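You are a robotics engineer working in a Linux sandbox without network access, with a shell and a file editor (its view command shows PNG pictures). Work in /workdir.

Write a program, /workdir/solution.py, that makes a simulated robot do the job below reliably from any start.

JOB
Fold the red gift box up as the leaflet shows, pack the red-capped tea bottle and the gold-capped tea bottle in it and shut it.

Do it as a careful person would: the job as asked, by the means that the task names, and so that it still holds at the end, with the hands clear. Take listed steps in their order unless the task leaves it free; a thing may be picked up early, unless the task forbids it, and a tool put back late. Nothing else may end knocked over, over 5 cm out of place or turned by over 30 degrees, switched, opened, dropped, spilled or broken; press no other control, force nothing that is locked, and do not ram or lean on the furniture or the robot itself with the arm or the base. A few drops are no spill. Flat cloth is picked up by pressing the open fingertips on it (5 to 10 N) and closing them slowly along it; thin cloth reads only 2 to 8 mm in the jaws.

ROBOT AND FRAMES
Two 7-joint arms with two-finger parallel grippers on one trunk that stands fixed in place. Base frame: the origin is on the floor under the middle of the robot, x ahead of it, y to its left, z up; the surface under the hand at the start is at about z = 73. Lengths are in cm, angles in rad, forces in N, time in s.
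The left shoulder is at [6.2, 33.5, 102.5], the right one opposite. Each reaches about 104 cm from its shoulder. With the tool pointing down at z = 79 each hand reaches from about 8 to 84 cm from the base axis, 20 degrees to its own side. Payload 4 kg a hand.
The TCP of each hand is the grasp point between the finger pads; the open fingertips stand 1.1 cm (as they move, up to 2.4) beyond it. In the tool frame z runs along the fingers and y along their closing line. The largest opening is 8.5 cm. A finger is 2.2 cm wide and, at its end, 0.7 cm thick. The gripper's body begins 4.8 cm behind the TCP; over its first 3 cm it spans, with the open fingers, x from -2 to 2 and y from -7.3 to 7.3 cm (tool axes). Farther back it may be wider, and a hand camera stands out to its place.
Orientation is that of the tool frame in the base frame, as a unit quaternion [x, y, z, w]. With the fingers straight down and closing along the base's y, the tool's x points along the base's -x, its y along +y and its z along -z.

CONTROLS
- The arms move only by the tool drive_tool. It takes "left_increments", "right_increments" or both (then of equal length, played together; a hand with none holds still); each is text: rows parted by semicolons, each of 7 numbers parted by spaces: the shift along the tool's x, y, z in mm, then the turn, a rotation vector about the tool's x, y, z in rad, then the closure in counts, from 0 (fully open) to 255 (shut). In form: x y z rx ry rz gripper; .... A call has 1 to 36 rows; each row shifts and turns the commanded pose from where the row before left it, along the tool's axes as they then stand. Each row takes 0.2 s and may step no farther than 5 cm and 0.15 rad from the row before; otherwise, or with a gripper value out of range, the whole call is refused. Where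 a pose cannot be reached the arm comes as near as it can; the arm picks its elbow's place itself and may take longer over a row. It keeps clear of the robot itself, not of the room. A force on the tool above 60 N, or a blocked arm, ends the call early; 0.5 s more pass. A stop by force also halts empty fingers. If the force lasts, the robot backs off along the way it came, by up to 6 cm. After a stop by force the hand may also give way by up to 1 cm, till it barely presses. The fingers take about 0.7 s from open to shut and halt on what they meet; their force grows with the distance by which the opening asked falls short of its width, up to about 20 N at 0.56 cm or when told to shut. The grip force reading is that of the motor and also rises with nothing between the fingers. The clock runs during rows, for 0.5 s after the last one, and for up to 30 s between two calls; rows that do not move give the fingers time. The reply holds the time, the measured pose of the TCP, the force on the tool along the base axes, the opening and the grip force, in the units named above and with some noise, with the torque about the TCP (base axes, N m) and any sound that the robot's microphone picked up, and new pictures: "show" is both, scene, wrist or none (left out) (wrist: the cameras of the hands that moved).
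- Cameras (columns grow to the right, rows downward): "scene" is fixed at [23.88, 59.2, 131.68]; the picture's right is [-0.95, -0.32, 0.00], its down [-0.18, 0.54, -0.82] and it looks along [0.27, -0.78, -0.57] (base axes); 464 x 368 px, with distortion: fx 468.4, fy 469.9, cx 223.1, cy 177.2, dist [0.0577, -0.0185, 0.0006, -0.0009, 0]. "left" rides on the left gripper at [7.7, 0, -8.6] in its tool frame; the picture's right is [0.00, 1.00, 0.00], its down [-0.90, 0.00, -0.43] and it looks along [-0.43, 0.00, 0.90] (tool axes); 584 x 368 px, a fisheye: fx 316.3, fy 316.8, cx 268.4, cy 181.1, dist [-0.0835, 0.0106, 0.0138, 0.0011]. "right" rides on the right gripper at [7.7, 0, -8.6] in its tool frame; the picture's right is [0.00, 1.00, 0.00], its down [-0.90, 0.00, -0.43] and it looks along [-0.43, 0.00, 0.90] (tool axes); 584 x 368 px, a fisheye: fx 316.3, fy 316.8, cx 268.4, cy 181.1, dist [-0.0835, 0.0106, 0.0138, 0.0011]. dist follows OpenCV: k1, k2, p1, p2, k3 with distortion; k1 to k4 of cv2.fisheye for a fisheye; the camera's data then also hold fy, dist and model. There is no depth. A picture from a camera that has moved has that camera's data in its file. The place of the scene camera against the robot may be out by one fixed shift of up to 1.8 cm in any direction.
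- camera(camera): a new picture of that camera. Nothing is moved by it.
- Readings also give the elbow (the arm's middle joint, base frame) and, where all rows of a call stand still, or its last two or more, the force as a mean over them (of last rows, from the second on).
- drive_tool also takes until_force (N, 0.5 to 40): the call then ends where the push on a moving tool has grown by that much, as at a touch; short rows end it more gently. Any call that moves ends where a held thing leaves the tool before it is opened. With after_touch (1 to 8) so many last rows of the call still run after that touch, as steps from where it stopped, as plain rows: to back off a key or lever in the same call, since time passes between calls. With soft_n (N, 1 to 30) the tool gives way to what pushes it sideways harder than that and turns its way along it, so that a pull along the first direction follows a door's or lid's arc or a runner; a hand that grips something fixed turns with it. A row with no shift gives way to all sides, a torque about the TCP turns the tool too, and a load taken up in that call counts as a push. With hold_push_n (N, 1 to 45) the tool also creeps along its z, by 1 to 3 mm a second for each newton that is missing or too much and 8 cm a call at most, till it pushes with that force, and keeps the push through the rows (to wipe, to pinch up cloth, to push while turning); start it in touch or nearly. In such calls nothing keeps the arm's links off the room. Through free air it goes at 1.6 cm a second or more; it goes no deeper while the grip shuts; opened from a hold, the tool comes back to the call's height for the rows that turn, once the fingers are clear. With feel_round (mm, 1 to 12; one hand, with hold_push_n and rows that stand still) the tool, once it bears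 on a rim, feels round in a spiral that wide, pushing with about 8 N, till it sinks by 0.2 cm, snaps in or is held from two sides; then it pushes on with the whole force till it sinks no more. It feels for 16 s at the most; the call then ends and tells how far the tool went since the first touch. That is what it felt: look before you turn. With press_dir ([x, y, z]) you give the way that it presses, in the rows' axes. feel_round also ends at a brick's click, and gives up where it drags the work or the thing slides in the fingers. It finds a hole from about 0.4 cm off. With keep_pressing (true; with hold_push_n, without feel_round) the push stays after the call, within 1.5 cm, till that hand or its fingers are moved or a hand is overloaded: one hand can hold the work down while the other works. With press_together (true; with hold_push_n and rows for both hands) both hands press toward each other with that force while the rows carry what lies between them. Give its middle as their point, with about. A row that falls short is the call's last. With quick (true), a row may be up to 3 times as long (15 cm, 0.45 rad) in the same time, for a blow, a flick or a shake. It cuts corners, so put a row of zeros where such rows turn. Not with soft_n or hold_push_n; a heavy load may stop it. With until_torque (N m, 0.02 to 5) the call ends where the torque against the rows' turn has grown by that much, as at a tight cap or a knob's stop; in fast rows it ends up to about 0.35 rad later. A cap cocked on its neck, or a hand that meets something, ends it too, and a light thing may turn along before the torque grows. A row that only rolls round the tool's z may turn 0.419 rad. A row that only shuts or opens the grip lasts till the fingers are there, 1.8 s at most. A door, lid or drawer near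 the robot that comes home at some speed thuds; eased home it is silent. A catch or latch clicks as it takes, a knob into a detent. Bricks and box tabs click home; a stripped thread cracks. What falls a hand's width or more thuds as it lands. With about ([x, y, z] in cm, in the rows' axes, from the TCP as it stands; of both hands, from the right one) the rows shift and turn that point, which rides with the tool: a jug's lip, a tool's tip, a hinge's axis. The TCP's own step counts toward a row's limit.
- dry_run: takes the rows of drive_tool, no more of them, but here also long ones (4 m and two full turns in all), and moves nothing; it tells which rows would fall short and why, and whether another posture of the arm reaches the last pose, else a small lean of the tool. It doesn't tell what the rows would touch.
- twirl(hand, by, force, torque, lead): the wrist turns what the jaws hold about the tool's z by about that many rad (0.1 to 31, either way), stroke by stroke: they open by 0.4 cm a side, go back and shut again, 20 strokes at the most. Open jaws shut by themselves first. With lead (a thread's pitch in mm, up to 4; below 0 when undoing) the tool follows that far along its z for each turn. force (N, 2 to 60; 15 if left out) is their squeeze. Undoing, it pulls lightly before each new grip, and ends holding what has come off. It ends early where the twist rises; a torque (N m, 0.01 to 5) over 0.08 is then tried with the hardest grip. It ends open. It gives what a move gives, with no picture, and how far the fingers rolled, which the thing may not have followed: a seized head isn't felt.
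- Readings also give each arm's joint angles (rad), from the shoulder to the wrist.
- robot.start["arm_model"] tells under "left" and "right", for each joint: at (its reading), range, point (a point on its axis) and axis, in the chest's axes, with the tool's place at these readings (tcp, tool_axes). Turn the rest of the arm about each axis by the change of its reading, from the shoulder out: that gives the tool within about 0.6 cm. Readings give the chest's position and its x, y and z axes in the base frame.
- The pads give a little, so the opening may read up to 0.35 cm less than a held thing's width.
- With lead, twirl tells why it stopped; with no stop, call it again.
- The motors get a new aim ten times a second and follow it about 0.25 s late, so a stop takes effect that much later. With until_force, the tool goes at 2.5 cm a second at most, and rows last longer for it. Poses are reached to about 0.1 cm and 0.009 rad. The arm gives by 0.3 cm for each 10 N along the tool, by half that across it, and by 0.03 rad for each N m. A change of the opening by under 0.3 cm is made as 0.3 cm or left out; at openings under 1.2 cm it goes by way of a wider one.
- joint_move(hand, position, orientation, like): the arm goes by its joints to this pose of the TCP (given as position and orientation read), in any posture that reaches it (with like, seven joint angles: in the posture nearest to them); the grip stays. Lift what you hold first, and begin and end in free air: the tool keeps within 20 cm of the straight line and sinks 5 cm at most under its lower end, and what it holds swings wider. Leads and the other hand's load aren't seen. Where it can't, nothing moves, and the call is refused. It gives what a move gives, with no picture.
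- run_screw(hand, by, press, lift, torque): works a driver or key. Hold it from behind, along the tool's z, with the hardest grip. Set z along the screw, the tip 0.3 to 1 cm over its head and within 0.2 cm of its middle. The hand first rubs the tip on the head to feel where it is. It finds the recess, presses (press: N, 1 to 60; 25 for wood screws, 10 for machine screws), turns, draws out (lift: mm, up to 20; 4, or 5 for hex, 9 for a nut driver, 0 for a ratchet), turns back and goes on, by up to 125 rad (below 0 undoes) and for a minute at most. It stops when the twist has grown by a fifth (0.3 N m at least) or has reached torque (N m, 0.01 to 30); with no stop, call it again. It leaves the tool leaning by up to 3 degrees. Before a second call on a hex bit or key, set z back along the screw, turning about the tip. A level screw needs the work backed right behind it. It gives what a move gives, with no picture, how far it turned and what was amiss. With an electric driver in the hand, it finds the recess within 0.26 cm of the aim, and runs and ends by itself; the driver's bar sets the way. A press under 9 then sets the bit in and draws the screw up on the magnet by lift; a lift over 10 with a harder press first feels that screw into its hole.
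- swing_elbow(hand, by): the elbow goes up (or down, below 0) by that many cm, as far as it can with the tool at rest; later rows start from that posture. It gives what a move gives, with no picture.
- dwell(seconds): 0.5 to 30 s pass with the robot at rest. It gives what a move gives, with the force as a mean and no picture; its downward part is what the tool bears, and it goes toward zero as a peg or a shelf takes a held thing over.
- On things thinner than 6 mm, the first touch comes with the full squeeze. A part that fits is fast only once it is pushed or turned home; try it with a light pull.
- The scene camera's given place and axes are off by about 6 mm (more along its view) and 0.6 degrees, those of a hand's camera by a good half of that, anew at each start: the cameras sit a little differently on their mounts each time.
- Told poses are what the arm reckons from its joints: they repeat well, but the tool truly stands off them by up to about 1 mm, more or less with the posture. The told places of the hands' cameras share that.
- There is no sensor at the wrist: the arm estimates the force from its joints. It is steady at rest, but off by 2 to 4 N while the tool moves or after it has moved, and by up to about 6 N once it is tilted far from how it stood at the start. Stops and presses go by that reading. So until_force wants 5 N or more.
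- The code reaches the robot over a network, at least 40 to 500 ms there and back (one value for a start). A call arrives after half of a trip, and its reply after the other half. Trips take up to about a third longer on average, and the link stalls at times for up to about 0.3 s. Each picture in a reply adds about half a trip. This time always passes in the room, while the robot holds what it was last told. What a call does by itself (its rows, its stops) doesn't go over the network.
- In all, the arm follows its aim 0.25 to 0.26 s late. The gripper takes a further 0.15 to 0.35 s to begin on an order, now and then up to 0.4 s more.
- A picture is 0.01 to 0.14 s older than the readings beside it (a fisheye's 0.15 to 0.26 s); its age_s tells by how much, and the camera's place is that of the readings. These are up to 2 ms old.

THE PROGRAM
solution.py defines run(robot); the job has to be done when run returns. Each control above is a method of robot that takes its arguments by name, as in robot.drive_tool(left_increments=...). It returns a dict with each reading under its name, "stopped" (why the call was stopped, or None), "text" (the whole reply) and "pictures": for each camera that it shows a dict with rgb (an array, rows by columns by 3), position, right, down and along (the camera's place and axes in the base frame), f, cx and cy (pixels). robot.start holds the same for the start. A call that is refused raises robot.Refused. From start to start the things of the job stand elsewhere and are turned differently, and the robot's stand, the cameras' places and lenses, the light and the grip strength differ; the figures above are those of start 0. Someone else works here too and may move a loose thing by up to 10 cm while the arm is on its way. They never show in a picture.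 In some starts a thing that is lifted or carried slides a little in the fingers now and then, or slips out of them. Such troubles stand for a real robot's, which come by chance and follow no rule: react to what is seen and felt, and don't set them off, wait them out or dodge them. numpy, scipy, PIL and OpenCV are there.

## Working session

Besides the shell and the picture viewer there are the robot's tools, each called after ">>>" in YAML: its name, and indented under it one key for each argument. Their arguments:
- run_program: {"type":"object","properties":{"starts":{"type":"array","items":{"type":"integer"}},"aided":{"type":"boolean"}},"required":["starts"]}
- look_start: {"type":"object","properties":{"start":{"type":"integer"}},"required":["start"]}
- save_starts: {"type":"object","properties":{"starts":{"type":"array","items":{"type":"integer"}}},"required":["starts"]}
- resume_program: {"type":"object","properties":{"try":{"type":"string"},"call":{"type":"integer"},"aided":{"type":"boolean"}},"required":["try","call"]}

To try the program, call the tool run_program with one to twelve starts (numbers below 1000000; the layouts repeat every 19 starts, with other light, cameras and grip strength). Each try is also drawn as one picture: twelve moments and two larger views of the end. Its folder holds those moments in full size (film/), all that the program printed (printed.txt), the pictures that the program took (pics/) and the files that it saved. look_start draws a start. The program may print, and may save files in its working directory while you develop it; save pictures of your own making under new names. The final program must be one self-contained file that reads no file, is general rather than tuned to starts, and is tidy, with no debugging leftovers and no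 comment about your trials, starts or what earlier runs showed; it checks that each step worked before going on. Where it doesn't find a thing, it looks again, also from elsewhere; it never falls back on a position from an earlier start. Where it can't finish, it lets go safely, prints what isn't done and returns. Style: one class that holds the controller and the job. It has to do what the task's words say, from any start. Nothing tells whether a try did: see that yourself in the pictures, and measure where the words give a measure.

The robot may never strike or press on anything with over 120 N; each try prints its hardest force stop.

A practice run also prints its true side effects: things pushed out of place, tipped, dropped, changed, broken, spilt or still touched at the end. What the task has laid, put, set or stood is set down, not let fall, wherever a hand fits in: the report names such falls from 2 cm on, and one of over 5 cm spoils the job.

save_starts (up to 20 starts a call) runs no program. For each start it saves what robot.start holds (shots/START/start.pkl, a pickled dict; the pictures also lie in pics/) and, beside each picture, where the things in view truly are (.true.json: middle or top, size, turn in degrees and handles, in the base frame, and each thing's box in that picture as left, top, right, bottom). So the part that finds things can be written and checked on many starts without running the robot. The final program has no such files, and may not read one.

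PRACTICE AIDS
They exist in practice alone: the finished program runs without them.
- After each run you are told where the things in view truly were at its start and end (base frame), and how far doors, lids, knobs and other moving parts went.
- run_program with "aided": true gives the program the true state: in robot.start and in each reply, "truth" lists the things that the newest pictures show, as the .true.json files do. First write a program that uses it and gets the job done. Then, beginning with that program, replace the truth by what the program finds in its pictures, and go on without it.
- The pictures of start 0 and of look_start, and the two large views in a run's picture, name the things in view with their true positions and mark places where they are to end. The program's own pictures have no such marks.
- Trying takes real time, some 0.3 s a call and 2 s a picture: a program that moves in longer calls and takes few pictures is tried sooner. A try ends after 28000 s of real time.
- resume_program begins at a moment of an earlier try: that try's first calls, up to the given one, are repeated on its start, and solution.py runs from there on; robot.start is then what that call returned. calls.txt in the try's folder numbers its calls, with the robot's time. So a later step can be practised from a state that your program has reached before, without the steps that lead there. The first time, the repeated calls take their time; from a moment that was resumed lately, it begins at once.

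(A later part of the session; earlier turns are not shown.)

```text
    turn = Rotation.from_quat(self.readings[hand + '_orientation']).as_matrix()
                              ~~~~~~~~~~~~~^^^^^^^^^^^^^^^^^^^^^^^
KeyError: 'left_orientation'

start 191: the program crashed; ended at 1010 s after 367 calls; force stops 0; side effects: gift tea/cap is still touched; picture: runs/059_start191/film.png
truly, at the start (base frame, cm): red gift box middle [48.9, 3.2, 73.1], turned -178.0 degrees; red-capped tea bottle middle [57.6, 35.8, 80.3], turned 145.0 degrees; red gift box inside top [48.9, 2.8, 73.3], turned -178.0 degrees; gold-capped tea bottle middle [52.3, -40.4, 80.3], turned 162.0 degrees; gold bottle cap middle [52.3, -40.4, 87.2], turned 162.0 degrees; red gift box lid middle [49.6, -16.7, 73.1], turned to 0.0 degrees (shut 90.0, open 0.0); red gift box tuck flap middle [49.9, -26.2, 73.1], turned to -0.0 degrees (shut 90.0, open 0.0); red gift box left lid wing middle [60.6, -16.5, 73.1], turned to 0.0 degrees (shut 90.0, open 0.0); red gift box back wall middle [49.2, -6.8, 73.1], turned to -0.0 degrees (shut 90.0, open 0.0); red gift box right lid wing middle [38.6, -17.2, 73.1], turned to 0.0 degrees (shut 90.0, open 0.0); red bottle cap middle [57.6, 35.8, 87.2], turned 145.0 degrees; red gift box left back ear middle [61.5, -6.3, 73.1], turned to 0.0 degrees (shut 90.0, open 0.0); red gift box right back ear middle [36.9, -7.1, 73.1], turned to 0.0 degrees (shut 90.0, open 0.0); red gift box front wall middle [48.6, 13.2, 73.1], turned to 0.0 degrees (shut 90.0, open 0.0); red gift box right front ear middle [36.3, 12.7, 73.1], turned to -0.0 degrees (shut 90.0, open 0.0); red gift box left outer wall middle [61.9, 3.7, 73.1], turned to 0.0 degrees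 (shut 90.0, open 0.0)
truly, at the end (base frame, cm): red gift box middle [50.8, -0.5, 73.1], turned -90.0 degrees; red-capped tea bottle middle [63.3, 45.0, 80.3], turned 147.0 degrees; red gift box inside top [51.2, -0.5, 73.3], turned -90.0 degrees; gold-capped tea bottle middle [50.2, -15.5, 81.1], turned 160.0 degrees; gold bottle cap middle [50.2, -15.5, 88.0], turned 160.0 degrees; red gift box right wall top middle [50.8, -9.8, 79.8], turned to 91.0 degrees (shut 90.0, open 0.0); red gift box right outer wall middle [50.8, -10.1, 76.5], turned to 89.6 degrees (shut 90.0, open 0.0); red gift box right inner wall middle [50.8, -9.4, 76.5], turned to 88.4 degrees (shut 90.0, open 0.0); red gift box right lid wing middle [62.6, -8.8, 84.9], turned to 93.1 degrees (shut 90.0, open 0.0); red gift box front wall middle [44.0, -0.5, 76.5], turned to 89.3 degrees (shut 90.0, open 0.0); red gift box back wall middle [57.5, -0.5, 76.5], turned to 89.1 degrees (shut 90.0, open 0.0); red gift box lid middle [63.5, -0.5, 82.6], turned to -64.2 degrees (shut 90.0, open 0.0); red gift box tuck flap middle [68.6, -0.5, 88.2], turned to 82.4 degrees (shut 90.0, open 0.0); red gift box left wall top middle [50.8, 8.8, 79.9], turned to 84.2 degrees (shut 90.0, open 0.0); red gift box left lid wing middle [62.6, 7.8, 84.9], turned to 93.9 degrees (shut 90.0, open 0.0); red gift box left inner wall middle [50.8, 8.4, 76.6], turned to 95.1 degrees (shut 90.0, open 0.0)
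truly, parts that move: red gift box lid turns from 90 (shut) to 0 (open) degrees: 0 at the start, -106.4 to 8.6 on the way, -64.2 at the end; red gift box tuck flap turns from 90 (shut) to 0 (open) degrees: -0 at the start, -0 to 142.2 on the way, 82.4 at the end; red gift box left lid wing turns from 90 (shut) to 0 (open) degrees: 0 at the start, 0 to 159.1 on the way, 93.9 at the end; red gift box back wall turns from 90 (shut) to 0 (open) degrees: -0 at the start, -0 to 134.6 on the way, 89.1 at the end; red gift box right lid wing turns from 90 (shut) to 0 (open) degrees: 0 at the start, 0 to 158.6 on the way, 93.1 at the end; red gift box left back ear turns from 90 (shut) to 0 (open) degrees: 0 at the start, -0.5 to 150.6 on the way, 89.6 at the end; red gift box right back ear turns from 90 (shut) to 0 (open) degrees: 0 at the start, -0.6 to 149.7 on the way, 89.6 at the end; red gift box front wall turns from 90 (shut) to 0 (open) degrees: 0 at the start, 0 to 134.9 on the way, 89.3 at the end
Traceback (most recent call last):
  File "solution.py", line 1303, in run
    job = Dev(robot); job.run(); log('END', job.robot.changes())
                      ~~~~~~~^^
  File "solution.py", line 1214, in run
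    stage()
    ~~~~~^^
  File "solution.py", line 1201, in pack_bottles
    self.pack(first, (5, .5), 3)
    ~~~~~~~~~^^^^^^^^^^^^^^^^^^^
  File "solution.py", line 1197, in pack
    self.attempt(f'pack the {name}-capped bottle', step, look, lambda: self.lying(name) and self.in_box(name), 8)
    ~~~~~~~~~~~~^^^^^^^^^^^^^^^^^^^^^^^^^^^^^^^^^^^^^^^^^^^^^^^^^^^^^^^^^^^^^^^^^^^^^^^^^^^^^^^^^^^^^^^^^^^^^^^^^
  File "solution.py", line 1132, in attempt
    step()
    ~~~~^^
  File "solution.py", line 1190, in step
    self.stand_in_box(name, spot)
    ~~~~~~~~~~~~~~~~~^^^^^^^^^^^^
  File "solution.py", line 1080, in stand_in_box
    self.carry(name, way_in + [(inside, 1)], BOARD)
    ~~~~~~~~~~^^^^^^^^^^^^^^^^^^^^^^^^^^^^^^^^^^^^^
  File "solution.py", line 1064, in carry
    self.watch(OTHER[hand])
    ~~~~~~~~~~^^^^^^^^^^^^^
  File "solution.py", line 601, in watch
    self.check_unmoved(self.views())
                       ~~~~~~~~~~^^
  File "solution.py", line 1287, in views
    s.record('views'); return super().views()
                              ~~~~~~~~~~~~~^^
  File "solution.py", line 373, in views
    hidden = cv2.dilate((~card & (red < 66)).astype(np.uint8), np.ones((5, 5))) & ~card | self.fingertips(view)
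                                                                                          ~~~~~~~~~~~~~~~^^^^^^
  File "solution.py", line 389, in fingertips
    (position, turn), opening = self.pose(view.hand), self.opening(view.hand)
                                ~~~~~~~~~^^^^^^^^^^^
  File "solution.py", line 252, in pose
    turn = Rotation.from_quat(self.readings[hand + '_orientation']).as_matrix()
                              ~~~~~~~~~~~~~^^^^^^^^^^^^^^^^^^^^^^^
KeyError: 'left_orientation'

start 212: the program crashed; ended at 1029 s after 340 calls; force stops 0; side effects: gift tea/cap is still touched; picture: runs/059_start212/film.png
truly, at the start (base frame, cm): red gift box middle [44.4, 3.2, 73.1], turned -121.0 degrees; red-capped tea bottle middle [58.0, 43.2, 80.3], turned -9.0 degrees; red gift box inside top [44.8, 3.0, 73.3], turned -121.0 degrees; gold-capped tea bottle middle [65.6, -23.5, 80.3], turned -139.0 degrees; yellow lane tag middle [50.5, -67.7, 75.7], turned -90.0 degrees; red bottle cap middle [58.0, 43.2, 87.2], turned -9.0 degrees; red gift box left inner wall middle [55.0, 20.5, 73.1], turned to 0.0 degrees (shut 90.0, open 0.0); red gift box left wall top middle [53.1, 17.4, 73.1], turned to 0.0 degrees (shut 90.0, open 0.0); red gift box left outer wall middle [51.2, 14.3, 73.1], turned to 0.0 degrees (shut 90.0, open 0.0); red gift box left front ear middle [42.3, 18.9, 73.1], turned to -0.0 degrees (shut 90.0, open 0.0); tag rack middle [50.5, -76.5, 73.9], turned -90.0 degrees; red gift box left back ear middle [59.3, 8.6, 73.1], turned to 0.0 degrees (shut 90.0, open 0.0); red gift box front wall middle [35.9, 8.4, 73.1], turned to 0.0 degrees (shut 90.0, open 0.0); red gift box back wall middle [53.0, -2.1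, 73.1], turned to -0.0 degrees (shut 90.0, open 0.0); red gift box left lid wing middle [67.3, 2.2, 73.1], turned to 0.0 degrees (shut 90.0, open 0.0); red gift box right front ear middle [29.6, -2.2, 73.1], turned to -0.0 degrees (shut 90.0, open 0.0)
truly, at the end (base frame, cm): red gift box middle [50.8, -0.8, 73.1], turned -91.0 degrees; red-capped tea bottle middle [63.0, 45.0, 80.3], turned -9.0 degrees; red gift box inside top [51.2, -0.8, 73.3], turned -91.0 degrees; gold-capped tea bottle middle [49.9, -15.8, 81.1], turned -137.0 degrees; gold bottle cap middle [49.9, -15.8, 88.0], turned -137.0 degrees; red gift box right wall top middle [50.7, -10.1, 79.9], turned to 86.4 degrees (shut 90.0, open 0.0); red gift box right outer wall middle [50.7, -10.4, 76.5], turned to 89.6 degrees (shut 90.0, open 0.0); red gift box right inner wall middle [50.7, -9.7, 76.6], turned to 92.9 degrees (shut 90.0, open 0.0); red gift box right lid wing middle [62.7, -9.2, 84.7], turned to 93.6 degrees (shut 90.0, open 0.0); red gift box front wall middle [44.0, -0.7, 76.5], turned to 89.3 degrees (shut 90.0, open 0.0); red gift box back wall middle [57.5, -0.8, 76.5], turned to 89.2 degrees (shut 90.0, open 0.0); red gift box lid middle [63.6, -0.9, 82.3], turned to -67.1 degrees (shut 90.0, open 0.0); red gift box tuck flap middle [68.9, -0.9, 87.7], turned to 82.6 degrees (shut 90.0, open 0.0); red gift box left wall top middle [50.9, 8.6, 79.9], turned to 80.0 degrees (shut 90.0, open 0.0); red gift box left inner wall middle [50.8, 8.2, 76.7], turned to 99.3 degrees (shut 90.0, open 0.0); red gift box left lid wing middle [62.9, 7.5, 84.7], turned to 93.0 degrees (shut 90.0, open 0.0)
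truly, parts that move: red gift box left inner wall turns from 90 (shut) to 0 (open) degrees: 0 at the start, 0 to 154.7 on the way, 99.3 at the end; red gift box left wall top turns from 90 (shut) to 0 (open) degrees: 0 at the start, 0 to 81.2 on the way, 80 at the end; red gift box left outer wall turns from 90 (shut) to 0 (open) degrees: 0 at the start, 0 to 90.5 on the way, 89.7 at the end; red gift box left front ear turns from 90 (shut) to 0 (open) degrees: -0 at the start, -0 to 150.3 on the way, 89.6 at the end; red gift box left back ear turns from 90 (shut) to 0 (open) degrees: 0 at the start, -0.2 to 152 on the way, 89.6 at the end; red gift box front wall turns from 90 (shut) to 0 (open) degrees: 0 at the start, 0 to 133.4 on the way, 89.3 at the end; red gift box back wall turns from 90 (shut) to 0 (open) degrees: -0 at the start, -0 to 134.3 on the way, 89.2 at the end; red gift box left lid wing turns from 90 (shut) to 0 (open) degrees: 0 at the start, 0 to 157.8 on the way, 93 at the end
Traceback (most recent call last):
  File "solution.py", line 1303, in run
    job = Dev(robot); job.run(); log('END', job.robot.changes())
                      ~~~~~~~^^
  File "solution.py", line 1214, in run
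    stage()
    ~~~~~^^
  File "solution.py", line 1201, in pack_bottles
    self.pack(first, (5, .5), 3)
    ~~~~~~~~~^^^^^^^^^^^^^^^^^^^
  File "solution.py", line 1197, in pack
    self.attempt(f'pack the {name}-capped bottle', step, look, lambda: self.lying(name) and self.in_box(name), 8)
    ~~~~~~~~~~~~^^^^^^^^^^^^^^^^^^^^^^^^^^^^^^^^^^^^^^^^^^^^^^^^^^^^^^^^^^^^^^^^^^^^^^^^^^^^^^^^^^^^^^^^^^^^^^^^^
  File "solution.py", line 1132, in attempt
    step()
    ~~~~^^
  File "solution.py", line 1190, in step
    self.stand_in_box(name, spot)
    ~~~~~~~~~~~~~~~~~^^^^^^^^^^^^
  File "solution.py", line 1080, in stand_in_box
    self.carry(name, way_in + [(inside, 1)], BOARD)
    ~~~~~~~~~~^^^^^^^^^^^^^^^^^^^^^^^^^^^^^^^^^^^^^
  File "solution.py", line 1064, in carry
    self.watch(OTHER[hand])
    ~~~~~~~~~~^^^^^^^^^^^^^
  File "solution.py", line 601, in watch
    self.check_unmoved(self.views())
                       ~~~~~~~~~~^^
  File "solution.py", line 1287, in views
    s.record('views'); return super().views()
                              ~~~~~~~~~~~~~^^
  File "solution.py", line 373, in views
    hidden = cv2.dilate((~card & (red < 66)).astype(np.uint8), np.ones((5, 5))) & ~card | self.fingertips(view)
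                                                                                          ~~~~~~~~~~~~~~~^^^^^^
  File "solution.py", line 389, in fingertips
    (position, turn), opening = self.pose(view.hand), self.opening(view.hand)
                                ~~~~~~~~~^^^^^^^^^^^
  File "solution.py", line 252, in pose
    turn = Rotation.from_quat(self.readings[hand + '_orientation']).as_matrix()
                              ~~~~~~~~~~~~~^^^^^^^^^^^^^^^^^^^^^^^
KeyError: 'left_orientation'

start 232: the program crashed; ended at 925 s after 355 calls; force stops 0; side effects: gift tea/cap is still touched; picture: runs/059_start232/film.png
truly, at the start (base frame, cm): red gift box middle [49.6, -1.2, 73.1], turned -45.0 degrees; red-capped tea bottle middle [39.3, 37.4, 80.3], turned 105.0 degrees; red gift box inside top [49.8, -0.9, 73.3], turned -45.0 degrees; gold-capped tea bottle middle [48.9, -31.0, 80.3], turned -44.0 degrees; gold bottle cap middle [48.9, -31.0, 87.2], turned -44.0 degrees; red bottle cap middle [39.3, 37.4, 87.2], turned 105.0 degrees; red gift box left lid wing middle [56.0, 20.8, 73.1], turned to 0.0 degrees (shut 90.0, open 0.0); red gift box left back ear middle [47.9, 14.5, 73.1], turned to 0.0 degrees (shut 90.0, open 0.0); red gift box lid middle [63.7, 12.9, 73.1], turned to 0.0 degrees (shut 90.0, open 0.0); red gift box back wall middle [56.7, 5.9, 73.1], turned to -0.0 degrees (shut 90.0, open 0.0); red gift box left outer wall middle [40.4, 8.0, 73.1], turned to 0.0 degrees (shut 90.0, open 0.0); red gift box left wall top middle [37.8, 10.6, 73.1], turned to 0.0 degrees (shut 90.0, open 0.0); red gift box left inner wall middle [35.2, 13.2, 73.1], turned to 0.0 degrees (shut 90.0, open 0.0); red gift box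 tuck flap middle [70.5, 19.6, 73.1], turned to -0.0 degrees (shut 90.0, open 0.0); red gift box right front ear middle [51.2, -16.9, 73.1], turned to -0.0 degrees (shut 90.0, open 0.0); red gift box right lid wing middle [71.6, 5.2, 73.1], turned to 0.0 degrees (shut 90.0, open 0.0)
truly, at the end (base frame, cm): red gift box middle [50.8, -0.3, 73.1], turned -89.0 degrees; red-capped tea bottle middle [62.8, 45.0, 80.3], turned 105.0 degrees; red gift box inside top [51.2, -0.3, 73.3], turned -89.0 degrees; gold-capped tea bottle middle [50.7, -15.3, 81.1], turned -44.0 degrees; gold bottle cap middle [50.7, -15.3, 87.9], turned -44.0 degrees; red gift box right wall top middle [51.0, -9.7, 79.9], turned to 86.2 degrees (shut 90.0, open 0.0); red gift box right outer wall middle [51.1, -10.0, 76.5], turned to 89.6 degrees (shut 90.0, open 0.0); red gift box right inner wall middle [51.0, -9.3, 76.6], turned to 93.2 degrees (shut 90.0, open 0.0); red gift box right lid wing middle [62.9, -8.5, 84.8], turned to 92.9 degrees (shut 90.0, open 0.0); red gift box front wall middle [44.1, -0.5, 76.5], turned to 89.2 degrees (shut 90.0, open 0.0); red gift box back wall middle [57.6, -0.2, 76.5], turned to 89.0 degrees (shut 90.0, open 0.0); red gift box lid middle [63.7, -0.1, 82.5], turned to -65.3 degrees (shut 90.0, open 0.0); red gift box tuck flap middle [68.9, 0.0, 88.0], turned to 80.8 degrees (shut 90.0, open 0.0); red gift box left wall top middle [50.6, 9.0, 79.9], turned to 79.3 degrees (shut 90.0, open 0.0); red gift box left lid wing middle [62.6, 8.3, 84.8], turned to 93.0 degrees (shut 90.0, open 0.0); red gift box left inner wall middle [50.7, 8.6, 76.7], turned to 100.0 degrees (shut 90.0, open 0.0)
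truly, parts that move: red gift box left lid wing turns from 90 (shut) to 0 (open) degrees: 0 at the start, 0 to 157.8 on the way, 93 at the end; red gift box left back ear turns from 90 (shut) to 0 (open) degrees: 0 at the start, -0.1 to 151.9 on the way, 89.6 at the end; red gift box lid turns from 90 (shut) to 0 (open) degrees: 0 at the start, -107.1 to 8.7 on the way, -65.3 at the end; red gift box back wall turns from 90 (shut) to 0 (open) degrees: -0 at the start, -0 to 134.2 on the way, 89 at the end; red gift box left outer wall turns from 90 (shut) to 0 (open) degrees: 0 at the start, 0 to 90.5 on the way, 89.7 at the end; red gift box left wall top turns from 90 (shut) to 0 (open) degrees: 0 at the start, 0 to 80.5 on the way, 79.3 at the end; red gift box left inner wall turns from 90 (shut) to 0 (open) degrees: 0 at the start, 0 to 154.6 on the way, 100 at the end; red gift box tuck flap turns from 90 (shut) to 0 (open) degrees: -0 at the start, -0 to 141.2 on the way, 80.8 at the end
Traceback (most recent call last):
  File "solution.py", line 1303, in run
    job = Dev(robot); job.run(); log('END', job.robot.changes())
                      ~~~~~~~^^
  File "solution.py", line 1214, in run
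    stage()
    ~~~~~^^
  File "solution.py", line 1201, in pack_bottles
    self.pack(first, (5, .5), 3)
    ~~~~~~~~~^^^^^^^^^^^^^^^^^^^
  File "solution.py", line 1197, in pack
    self.attempt(f'pack the {name}-capped bottle', step, look, lambda: self.lying(name) and self.in_box(name), 8)
    ~~~~~~~~~~~~^^^^^^^^^^^^^^^^^^^^^^^^^^^^^^^^^^^^^^^^^^^^^^^^^^^^^^^^^^^^^^^^^^^^^^^^^^^^^^^^^^^^^^^^^^^^^^^^^
  File "solution.py", line 1132, in attempt
    step()
    ~~~~^^
  File "solution.py", line 1190, in step
    self.stand_in_box(name, spot)
    ~~~~~~~~~~~~~~~~~^^^^^^^^^^^^
  File "solution.py", line 1080, in stand_in_box
    self.carry(name, way_in + [(inside, 1)], BOARD)
    ~~~~~~~~~~^^^^^^^^^^^^^^^^^^^^^^^^^^^^^^^^^^^^^
  File "solution.py", line 1064, in carry
    self.watch(OTHER[hand])
    ~~~~~~~~~~^^^^^^^^^^^^^
  File "solution.py", line 601, in watch
    self.check_unmoved(self.views())
                       ~~~~~~~~~~^^
  File "solution.py", line 1287, in views
    s.record('views'); return super().views()
                              ~~~~~~~~~~~~~^^
  File "solution.py", line 373, in views
    hidden = cv2.dilate((~card & (red < 66)).astype(np.uint8), np.ones((5, 5))) & ~card | self.fingertips(view)
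                                                                                          ~~~~~~~~~~~~~~~^^^^^^
  File "solution.py", line 389, in fingertips
    (position, turn), opening = self.pose(view.hand), self.opening(view.hand)
                                ~~~~~~~~~^^^^^^^^^^^
  File "solution.py", line 252, in pose
    turn = Rotation.from_quat(self.readings[hand + '_orientation']).as_matrix()
                              ~~~~~~~~~~~~~^^^^^^^^^^^^^^^^^^^^^^^
KeyError: 'left_orientation'

start 252: the program crashed; ended at 1001 s after 363 calls; force stops 0; side effects: gift tea/cap is still touched; picture: runs/059_start252/film.png
truly, at the start (base frame, cm): red gift box middle [44.6, -0.3, 73.1], turned -62.0 degrees; red-capped tea bottle middle [37.5, 29.9, 80.3], turned -120.0 degrees; red gift box inside top [45.0, -0.1, 73.3], turned -62.0 degrees; gold-capped tea bottle middle [44.8, -33.6, 80.3], turned 114.0 degrees; gold bottle cap middle [44.8, -33.6, 87.2], turned 114.0 degrees; red bottle cap middle [37.5, 29.9, 87.2], turned -120.0 degrees; red gift box right inner wall middle [54.2, -18.2, 73.1], turned to 0.0 degrees (shut 90.0, open 0.0); red gift box right wall top middle [52.5, -15.0, 73.1], turned to 0.0 degrees (shut 90.0, open 0.0); red gift box left back ear middle [47.5, 15.2, 73.1], turned to 0.0 degrees (shut 90.0, open 0.0); red gift box right outer wall middle [50.8, -11.8, 73.1], turned to 0.0 degrees (shut 90.0, open 0.0); red gift box left lid wing middle [57.0, 18.9, 73.1], turned to 0.0 degrees (shut 90.0, open 0.0); red gift box right front ear middle [41.7, -15.9, 73.1], turned to -0.0 degrees (shut 90.0, open 0.0); red gift box back wall middle [53.5, 4.4, 73.1], turned to -0.0 degrees (shut 90.0,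 open 0.0); red gift box right back ear middle [59.2, -6.5, 73.1], turned to 0.0 degrees (shut 90.0, open 0.0); red gift box left outer wall middle [38.4, 11.1, 73.1], turned to 0.0 degrees (shut 90.0, open 0.0); red gift box lid middle [62.2, 9.1, 73.1], turned to -0.0 degrees (shut 90.0, open 0.0)
truly, at the end (base frame, cm): red gift box middle [50.8, -0.3, 73.1], turned -89.0 degrees; red-capped tea bottle middle [63.0, 45.0, 80.3], turned -120.0 degrees; red gift box inside top [51.2, -0.3, 73.3], turned -89.0 degrees; gold-capped tea bottle middle [50.4, -15.3, 81.2], turned 114.0 degrees; gold bottle cap middle [50.4, -15.3, 88.0], turned 114.0 degrees; red gift box right wall top middle [50.9, -9.6, 79.8], turned to 91.5 degrees (shut 90.0, open 0.0); red gift box right outer wall middle [50.9, -10.0, 76.5], turned to 89.6 degrees (shut 90.0, open 0.0); red gift box right inner wall middle [50.9, -9.3, 76.5], turned to 87.9 degrees (shut 90.0, open 0.0); red gift box right lid wing middle [62.6, -8.6, 85.0], turned to 92.8 degrees (shut 90.0, open 0.0); red gift box front wall middle [44.1, -0.4, 76.5], turned to 89.3 degrees (shut 90.0, open 0.0); red gift box back wall middle [57.6, -0.3, 76.5], turned to 89.1 degrees (shut 90.0, open 0.0); red gift box lid middle [63.5, -0.2, 82.7], turned to -63.4 degrees (shut 90.0, open 0.0); red gift box tuck flap middle [68.5, -0.1, 88.4], turned to 81.8 degrees (shut 90.0, open 0.0); red gift box left wall top middle [50.7, 9.0, 79.9], turned to 86.7 degrees (shut 90.0, open 0.0); red gift box left lid wing middle [62.5, 8.1, 85.0], turned to 94.0 degrees (shut 90.0, open 0.0); red gift box left inner wall middle [50.7, 8.6, 76.6], turned to 92.7 degrees (shut 90.0, open 0.0)
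truly, parts that move: red gift box right inner wall turns from 90 (shut) to 0 (open) degrees: 0 at the start, 0 to 154.6 on the way, 87.9 at the end; red gift box right wall top turns from 90 (shut) to 0 (open) degrees: 0 at the start, 0 to 92.8 on the way, 91.5 at the end; red gift box left back ear turns from 90 (shut) to 0 (open) degrees: 0 at the start, -0.5 to 152 on the way, 89.6 at the end; red gift box right outer wall turns from 90 (shut) to 0 (open) degrees: 0 at the start, 0 to 90.5 on the way, 89.6 at the end; red gift box left lid wing turns from 90 (shut) to 0 (open) degrees: 0 at the start, 0 to 159.4 on the way, 94 at the end; red gift box right front ear turns from 90 (shut) to 0 (open) degrees: -0 at the start, -0 to 148.4 on the way, 89.6 at the end; red gift box back wall turns from 90 (shut) to 0 (open) degrees: -0 at the start, -0 to 134.6 on the way, 89.1 at the end; red gift box right back ear turns from 90 (shut) to 0 (open) degrees: 0 at the start, -0.5 to 151.2 on the way, 89.6 at the end
Traceback (most recent call last):
  File "solution.py", line 1303, in run
    job = Dev(robot); job.run(); log('END', job.robot.changes())
                      ~~~~~~~^^
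  File "solution.py", line 1214, in run
    stage()
    ~~~~~^^
  File "solution.py", line 1201, in pack_bottles
    self.pack(first, (5, .5), 3)
    ~~~~~~~~~^^^^^^^^^^^^^^^^^^^
  File "solution.py", line 1197, in pack
    self.attempt(f'pack the {name}-capped bottle', step, look, lambda: self.lying(name) and self.in_box(name), 8)
    ~~~~~~~~~~~~^^^^^^^^^^^^^^^^^^^^^^^^^^^^^^^^^^^^^^^^^^^^^^^^^^^^^^^^^^^^^^^^^^^^^^^^^^^^^^^^^^^^^^^^^^^^^^^^^
  File "solution.py", line 1132, in attempt
    step()
    ~~~~^^
  File "solution.py", line 1190, in step
    self.stand_in_box(name, spot)
    ~~~~~~~~~~~~~~~~~^^^^^^^^^^^^
  File "solution.py", line 1080, in stand_in_box
    self.carry(name, way_in + [(inside, 1)], BOARD)
    ~~~~~~~~~~^^^^^^^^^^^^^^^^^^^^^^^^^^^^^^^^^^^^^
  File "solution.py", line 1064, in carry
    self.watch(OTHER[hand])
    ~~~~~~~~~~^^^^^^^^^^^^^
  File "solution.py", line 601, in watch
    self.check_unmoved(self.views())
                       ~~~~~~~~~~^^
  File "solution.py", line 1287, in views
    s.record('views'); return super().views()
                              ~~~~~~~~~~~~~^^
  File "solution.py", line 373, in views
    hidden = cv2.dilate((~card & (red < 66)).astype(np.uint8), np.ones((5, 5))) & ~card | self.fingertips(view)
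                                                                                          ~~~~~~~~~~~~~~~^^^^^^
  File "solution.py", line 389, in fingertips
    (position, turn), opening = self.pose(view.hand), self.opening(view.hand)
                                ~~~~~~~~~^^^^^^^^^^^
  File "solution.py", line 252, in pose
    turn = Rotation.from_quat(self.readings[hand + '_orientation']).as_matrix()
                              ~~~~~~~~~~~~~^^^^^^^^^^^^^^^^^^^^^^^
KeyError: 'left_orientation'

start 274: the program crashed; ended at 974 s after 348 calls; force stops 0; side effects: gift tea/cap is still touched; picture: runs/059_start274/film.png
truly, at the start (base frame, cm): red gift box middle [40.4, 4.8, 73.1], turned -124.0 degrees; red-capped tea bottle middle [49.7, 31.7, 80.3], turned -123.0 degrees; red gift box inside top [40.7, 4.5, 73.3], turned -124.0 degrees; gold-capped tea bottle middle [38.1, -32.8, 80.3], turned 96.0 degrees; red bottle cap middle [49.7, 31.7, 87.2], turned -123.0 degrees; gold bottle cap middle [38.1, -32.8, 87.2], turned 96.0 degrees; red gift box left inner wall middle [51.9, 21.5, 73.1], turned to 0.0 degrees (shut 90.0, open 0.0); red gift box left wall top middle [49.8, 18.5, 73.1], turned to 0.0 degrees (shut 90.0, open 0.0); red gift box left outer wall middle [47.7, 15.5, 73.1], turned to 0.0 degrees (shut 90.0, open 0.0); red gift box left front ear middle [39.2, 20.5, 73.1], turned to -0.0 degrees (shut 90.0, open 0.0); red gift box right back ear middle [41.6, -11.0, 73.1], turned to 0.0 degrees (shut 90.0, open 0.0); red gift box right lid wing middle [50.7, -15.7, 73.1], turned to 0.0 degrees (shut 90.0, open 0.0); red gift box back wall middle [48.7, -0.9, 73.1], turned to -0.0 degrees (shut 90.0, open 0.0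); red gift box right outer wall middle [33.0, -6.0, 73.1], turned to 0.0 degrees (shut 90.0, open 0.0); red gift box lid middle [56.8, -6.5, 73.1], turned to -0.0 degrees (shut 90.0, open 0.0); red gift box right wall top middle [31.0, -9.0, 73.1], turned to 0.0 degrees (shut 90.0, open 0.0)
truly, at the end (base frame, cm): red gift box middle [50.8, -0.3, 73.1], turned -90.0 degrees; red-capped tea bottle middle [63.1, 44.8, 80.3], turned -124.0 degrees; red gift box inside top [51.2, -0.3, 73.3], turned -90.0 degrees; gold-capped tea bottle middle [50.0, -15.4, 81.1], turned 98.0 degrees; gold bottle cap middle [50.1, -15.4, 87.9], turned 98.0 degrees; red gift box right wall top middle [50.8, -9.7, 79.8], turned to 91.4 degrees (shut 90.0, open 0.0); red gift box right outer wall middle [50.8, -10.0, 76.5], turned to 89.6 degrees (shut 90.0, open 0.0); red gift box right inner wall middle [50.8, -9.3, 76.5], turned to 88.0 degrees (shut 90.0, open 0.0); red gift box right lid wing middle [62.5, -8.7, 85.0], turned to 92.5 degrees (shut 90.0, open 0.0); red gift box front wall middle [44.0, -0.4, 76.5], turned to 89.3 degrees (shut 90.0, open 0.0); red gift box back wall middle [57.5, -0.3, 76.5], turned to 89.1 degrees (shut 90.0, open 0.0); red gift box lid middle [63.5, -0.3, 82.7], turned to -63.6 degrees (shut 90.0, open 0.0); red gift box tuck flap middle [68.4, -0.3, 88.3], turned to 82.7 degrees (shut 90.0, open 0.0); red gift box left wall top middle [50.8, 9.0, 79.9], turned to 79.6 degrees (shut 90.0, open 0.0); red gift box left lid wing middle [62.5, 8.0, 85.0], turned to 92.9 degrees (shut 90.0, open 0.0); red gift box left inner wall middle [50.8, 8.6, 76.7], turned to 99.7 degrees (shut 90.0, open 0.0)
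truly, parts that move: red gift box left inner wall turns from 90 (shut) to 0 (open) degrees: 0 at the start, -0.1 to 154.6 on the way, 99.7 at the end; red gift box left wall top turns from 90 (shut) to 0 (open) degrees: 0 at the start, 0 to 80.8 on the way, 79.6 at the end; red gift box left outer wall turns from 90 (shut) to 0 (open) degrees: 0 at the start, 0 to 90.5 on the way, 89.7 at the end; red gift box left front ear turns from 90 (shut) to 0 (open) degrees: -0 at the start, -0 to 150.6 on the way, 89.6 at the end; red gift box right back ear turns from 90 (shut) to 0 (open) degrees: 0 at the start, -0.8 to 150.9 on the way, 89.6 at the end; red gift box right lid wing turns from 90 (shut) to 0 (open) degrees: 0 at the start, 0 to 158.3 on the way, 92.5 at the end; red gift box back wall turns from 90 (shut) to 0 (open) degrees: -0 at the start, -0 to 134.8 on the way, 89.1 at the end; red gift box right outer wall turns from 90 (shut) to 0 (open) degrees: 0 at the start, 0 to 90.5 on the way, 89.6 at the end
Traceback (most recent call last):
  File "solution.py", line 1303, in run
    job = Dev(robot); job.run(); log('END', job.robot.changes())
                      ~~~~~~~^^
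  File "solution.py", line 1214, in run
    stage()
    ~~~~~^^
  File "solution.py", line 1201, in pack_bottles
    self.pack(first, (5, .5), 3)
    ~~~~~~~~~^^^^^^^^^^^^^^^^^^^
  File "solution.py", line 1197, in pack
    self.attempt(f'pack the {name}-capped bottle', step, look, lambda: self.lying(name) and self.in_box(name), 8)
    ~~~~~~~~~~~~^^^^^^^^^^^^^^^^^^^^^^^^^^^^^^^^^^^^^^^^^^^^^^^^^^^^^^^^^^^^^^^^^^^^^^^^^^^^^^^^^^^^^^^^^^^^^^^^^
  File "solution.py", line 1132, in attempt
    step()
    ~~~~^^
  File "solution.py", line 1190, in step
    self.stand_in_box(name, spot)
    ~~~~~~~~~~~~~~~~~^^^^^^^^^^^^
  File "solution.py", line 1080, in stand_in_box
    self.carry(name, way_in + [(inside, 1)], BOARD)
    ~~~~~~~~~~^^^^^^^^^^^^^^^^^^^^^^^^^^^^^^^^^^^^^
  File "solution.py", line 1064, in carry
    self.watch(OTHER[hand])
    ~~~~~~~~~~^^^^^^^^^^^^^
  File "solution.py", line 601, in watch
    self.check_unmoved(self.views())
                       ~~~~~~~~~~^^
  File "solution.py", line 1287, in views
    s.record('views'); return super().views()
                              ~~~~~~~~~~~~~^^
  File "solution.py", line 373, in views
    hidden = cv2.dilate((~card & (red < 66)).astype(np.uint8), np.ones((5, 5))) & ~card | self.fingertips(view)
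                                                                                          ~~~~~~~~~~~~~~~^^^^^^
  File "solution.py", line 389, in fingertips
    (position, turn), opening = self.pose(view.hand), self.opening(view.hand)
                                ~~~~~~~~~^^^^^^^^^^^
  File "solution.py", line 252, in pose
    turn = Rotation.from_quat(self.readings[hand + '_orientation']).as_matrix()
                              ~~~~~~~~~~~~~^^^^^^^^^^^^^^^^^^^^^^^
KeyError: 'left_orientation'

start 300: the program crashed; ended at 905 s after 340 calls; force stops 0; side effects: gift tea/cap is still touched; picture: runs/059_start300/film.png
truly, at the start (base frame, cm): red gift box middle [49.3, -1.0, 73.1], turned -120.0 degrees; red-capped tea bottle middle [52.1, 32.2, 80.3], turned 71.0 degrees; red gift box inside top [49.7, -1.2, 73.3], turned -120.0 degrees; gold-capped tea bottle middle [56.5, -32.2, 80.3], turned 78.0 degrees; red bottle cap middle [52.1, 32.2, 87.2], turned 71.0 degrees; gold bottle cap middle [56.5, -32.2, 87.2], turned 78.0 degrees; red gift box left front ear middle [47.0, 14.6, 73.1], turned to -0.0 degrees (shut 90.0, open 0.0); red gift box left inner wall middle [59.6, 16.5, 73.1], turned to 0.0 degrees (shut 90.0, open 0.0); red gift box left wall top middle [57.8, 13.4, 73.1], turned to 0.0 degrees (shut 90.0, open 0.0); red gift box right back ear middle [51.7, -16.7, 73.1], turned to 0.0 degrees (shut 90.0, open 0.0); red gift box left outer wall middle [55.9, 10.2, 73.1], turned to 0.0 degrees (shut 90.0, open 0.0); red gift box right lid wing middle [61.1, -20.7, 73.1], turned to 0.0 degrees (shut 90.0, open 0.0); red gift box right wall top middle [40.9, -15.4, 73.1], turned to 0.0 degrees (shut 90.0, open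 0.0); red gift box right outer wall middle [42.8, -12.2, 73.1], turned to 0.0 degrees (shut 90.0, open 0.0); red gift box right inner wall middle [39.1, -18.6, 73.1], turned to 0.0 degrees (shut 90.0, open 0.0); red gift box back wall middle [58.0, -6.1, 73.1], turned to -0.0 degrees (shut 90.0, open 0.0)
truly, at the end (base frame, cm): red gift box middle [50.5, -0.7, 73.1], turned -90.0 degrees; red-capped tea bottle middle [63.2, 45.1, 80.3], turned 72.0 degrees; red gift box inside top [50.9, -0.7, 73.3], turned -90.0 degrees; gold-capped tea bottle middle [49.8, -15.7, 81.1], turned 78.0 degrees; gold bottle cap middle [49.8, -15.7, 88.0], turned 78.0 degrees; red gift box right wall top middle [50.5, -10.0, 79.9], turned to 88.2 degrees (shut 90.0, open 0.0); red gift box right outer wall middle [50.5, -10.4, 76.5], turned to 89.6 degrees (shut 90.0, open 0.0); red gift box right inner wall middle [50.5, -9.7, 76.6], turned to 91.2 degrees (shut 90.0, open 0.0); red gift box right lid wing middle [62.3, -9.1, 84.9], turned to 92.7 degrees (shut 90.0, open 0.0); red gift box front wall middle [43.8, -0.7, 76.5], turned to 89.3 degrees (shut 90.0, open 0.0); red gift box back wall middle [57.3, -0.7, 76.5], turned to 89.2 degrees (shut 90.0, open 0.0); red gift box lid middle [63.3, -0.7, 82.6], turned to -64.3 degrees (shut 90.0, open 0.0); red gift box tuck flap middle [68.3, -0.7, 88.2], turned to 82.1 degrees (shut 90.0, open 0.0); red gift box left wall top middle [50.5, 8.6, 79.9], turned to 84.6 degrees (shut 90.0, open 0.0); red gift box left lid wing middle [62.3, 7.6, 84.9], turned to 93.8 degrees (shut 90.0, open 0.0); red gift box left inner wall middle [50.5, 8.2, 76.6], turned to 94.7 degrees (shut 90.0, open 0.0)
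truly, parts that move: red gift box left front ear turns from 90 (shut) to 0 (open) degrees: -0 at the start, -0 to 151 on the way, 89.6 at the end; red gift box left inner wall turns from 90 (shut) to 0 (open) degrees: 0 at the start, 0 to 154.6 on the way, 94.7 at the end; red gift box left wall top turns from 90 (shut) to 0 (open) degrees: 0 at the start, 0 to 85.8 on the way, 84.6 at the end; red gift box right back ear turns from 90 (shut) to 0 (open) degrees: 0 at the start, -0.4 to 149.3 on the way, 89.6 at the end; red gift box left outer wall turns from 90 (shut) to 0 (open) degrees: 0 at the start, 0 to 90.5 on the way, 89.6 at the end; red gift box right lid wing turns from 90 (shut) to 0 (open) degrees: 0 at the start, 0 to 158.5 on the way, 92.7 at the end; red gift box right wall top turns from 90 (shut) to 0 (open) degrees: 0 at the start, 0 to 89.6 on the way, 88.2 at the end; red gift box right outer wall turns from 90 (shut) to 0 (open) degrees: 0 at the start, 0 to 90.5 on the way, 89.6 at the end
Traceback (most recent call last):
  File "solution.py", line 1303, in run
    job = Dev(robot); job.run(); log('END', job.robot.changes())
                      ~~~~~~~^^
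  File "solution.py", line 1214, in run
    stage()
    ~~~~~^^
  File "solution.py", line 1201, in pack_bottles
    self.pack(first, (5, .5), 3)
    ~~~~~~~~~^^^^^^^^^^^^^^^^^^^
  File "solution.py", line 1197, in pack
    self.attempt(f'pack the {name}-capped bottle', step, look, lambda: self.lying(name) and self.in_box(name), 8)
    ~~~~~~~~~~~~^^^^^^^^^^^^^^^^^^^^^^^^^^^^^^^^^^^^^^^^^^^^^^^^^^^^^^^^^^^^^^^^^^^^^^^^^^^^^^^^^^^^^^^^^^^^^^^^^
  File "solution.py", line 1132, in attempt
    step()
    ~~~~^^
  File "solution.py", line 1190, in step
    self.stand_in_box(name, spot)
    ~~~~~~~~~~~~~~~~~^^^^^^^^^^^^
  File "solution.py", line 1080, in stand_in_box
    self.carry(name, way_in + [(inside, 1)], BOARD)
    ~~~~~~~~~~^^^^^^^^^^^^^^^^^^^^^^^^^^^^^^^^^^^^^
  File "solution.py", line 1064, in carry
    self.watch(OTHER[hand])
    ~~~~~~~~~~^^^^^^^^^^^^^
  File "solution.py", line 601, in watch
    self.check_unmoved(self.views())
                       ~~~~~~~~~~^^
  File "solution.py", line 1287, in views
    s.record('views'); return super().views()
                              ~~~~~~~~~~~~~^^
  File "solution.py", line 373, in views
    hidden = cv2.dilate((~card & (red < 66)).astype(np.uint8), np.ones((5, 5))) & ~card | self.fingertips(view)
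                                                                                          ~~~~~~~~~~~~~~~^^^^^^
  File "solution.py", line 389, in fingertips
    (position, turn), opening = self.pose(view.hand), self.opening(view.hand)
                                ~~~~~~~~~^^^^^^^^^^^
  File "solution.py", line 252, in pose
    turn = Rotation.from_quat(self.readings[hand + '_orientation']).as_matrix()
                              ~~~~~~~~~~~~~^^^^^^^^^^^^^^^^^^^^^^^
KeyError: 'left_orientation'
```

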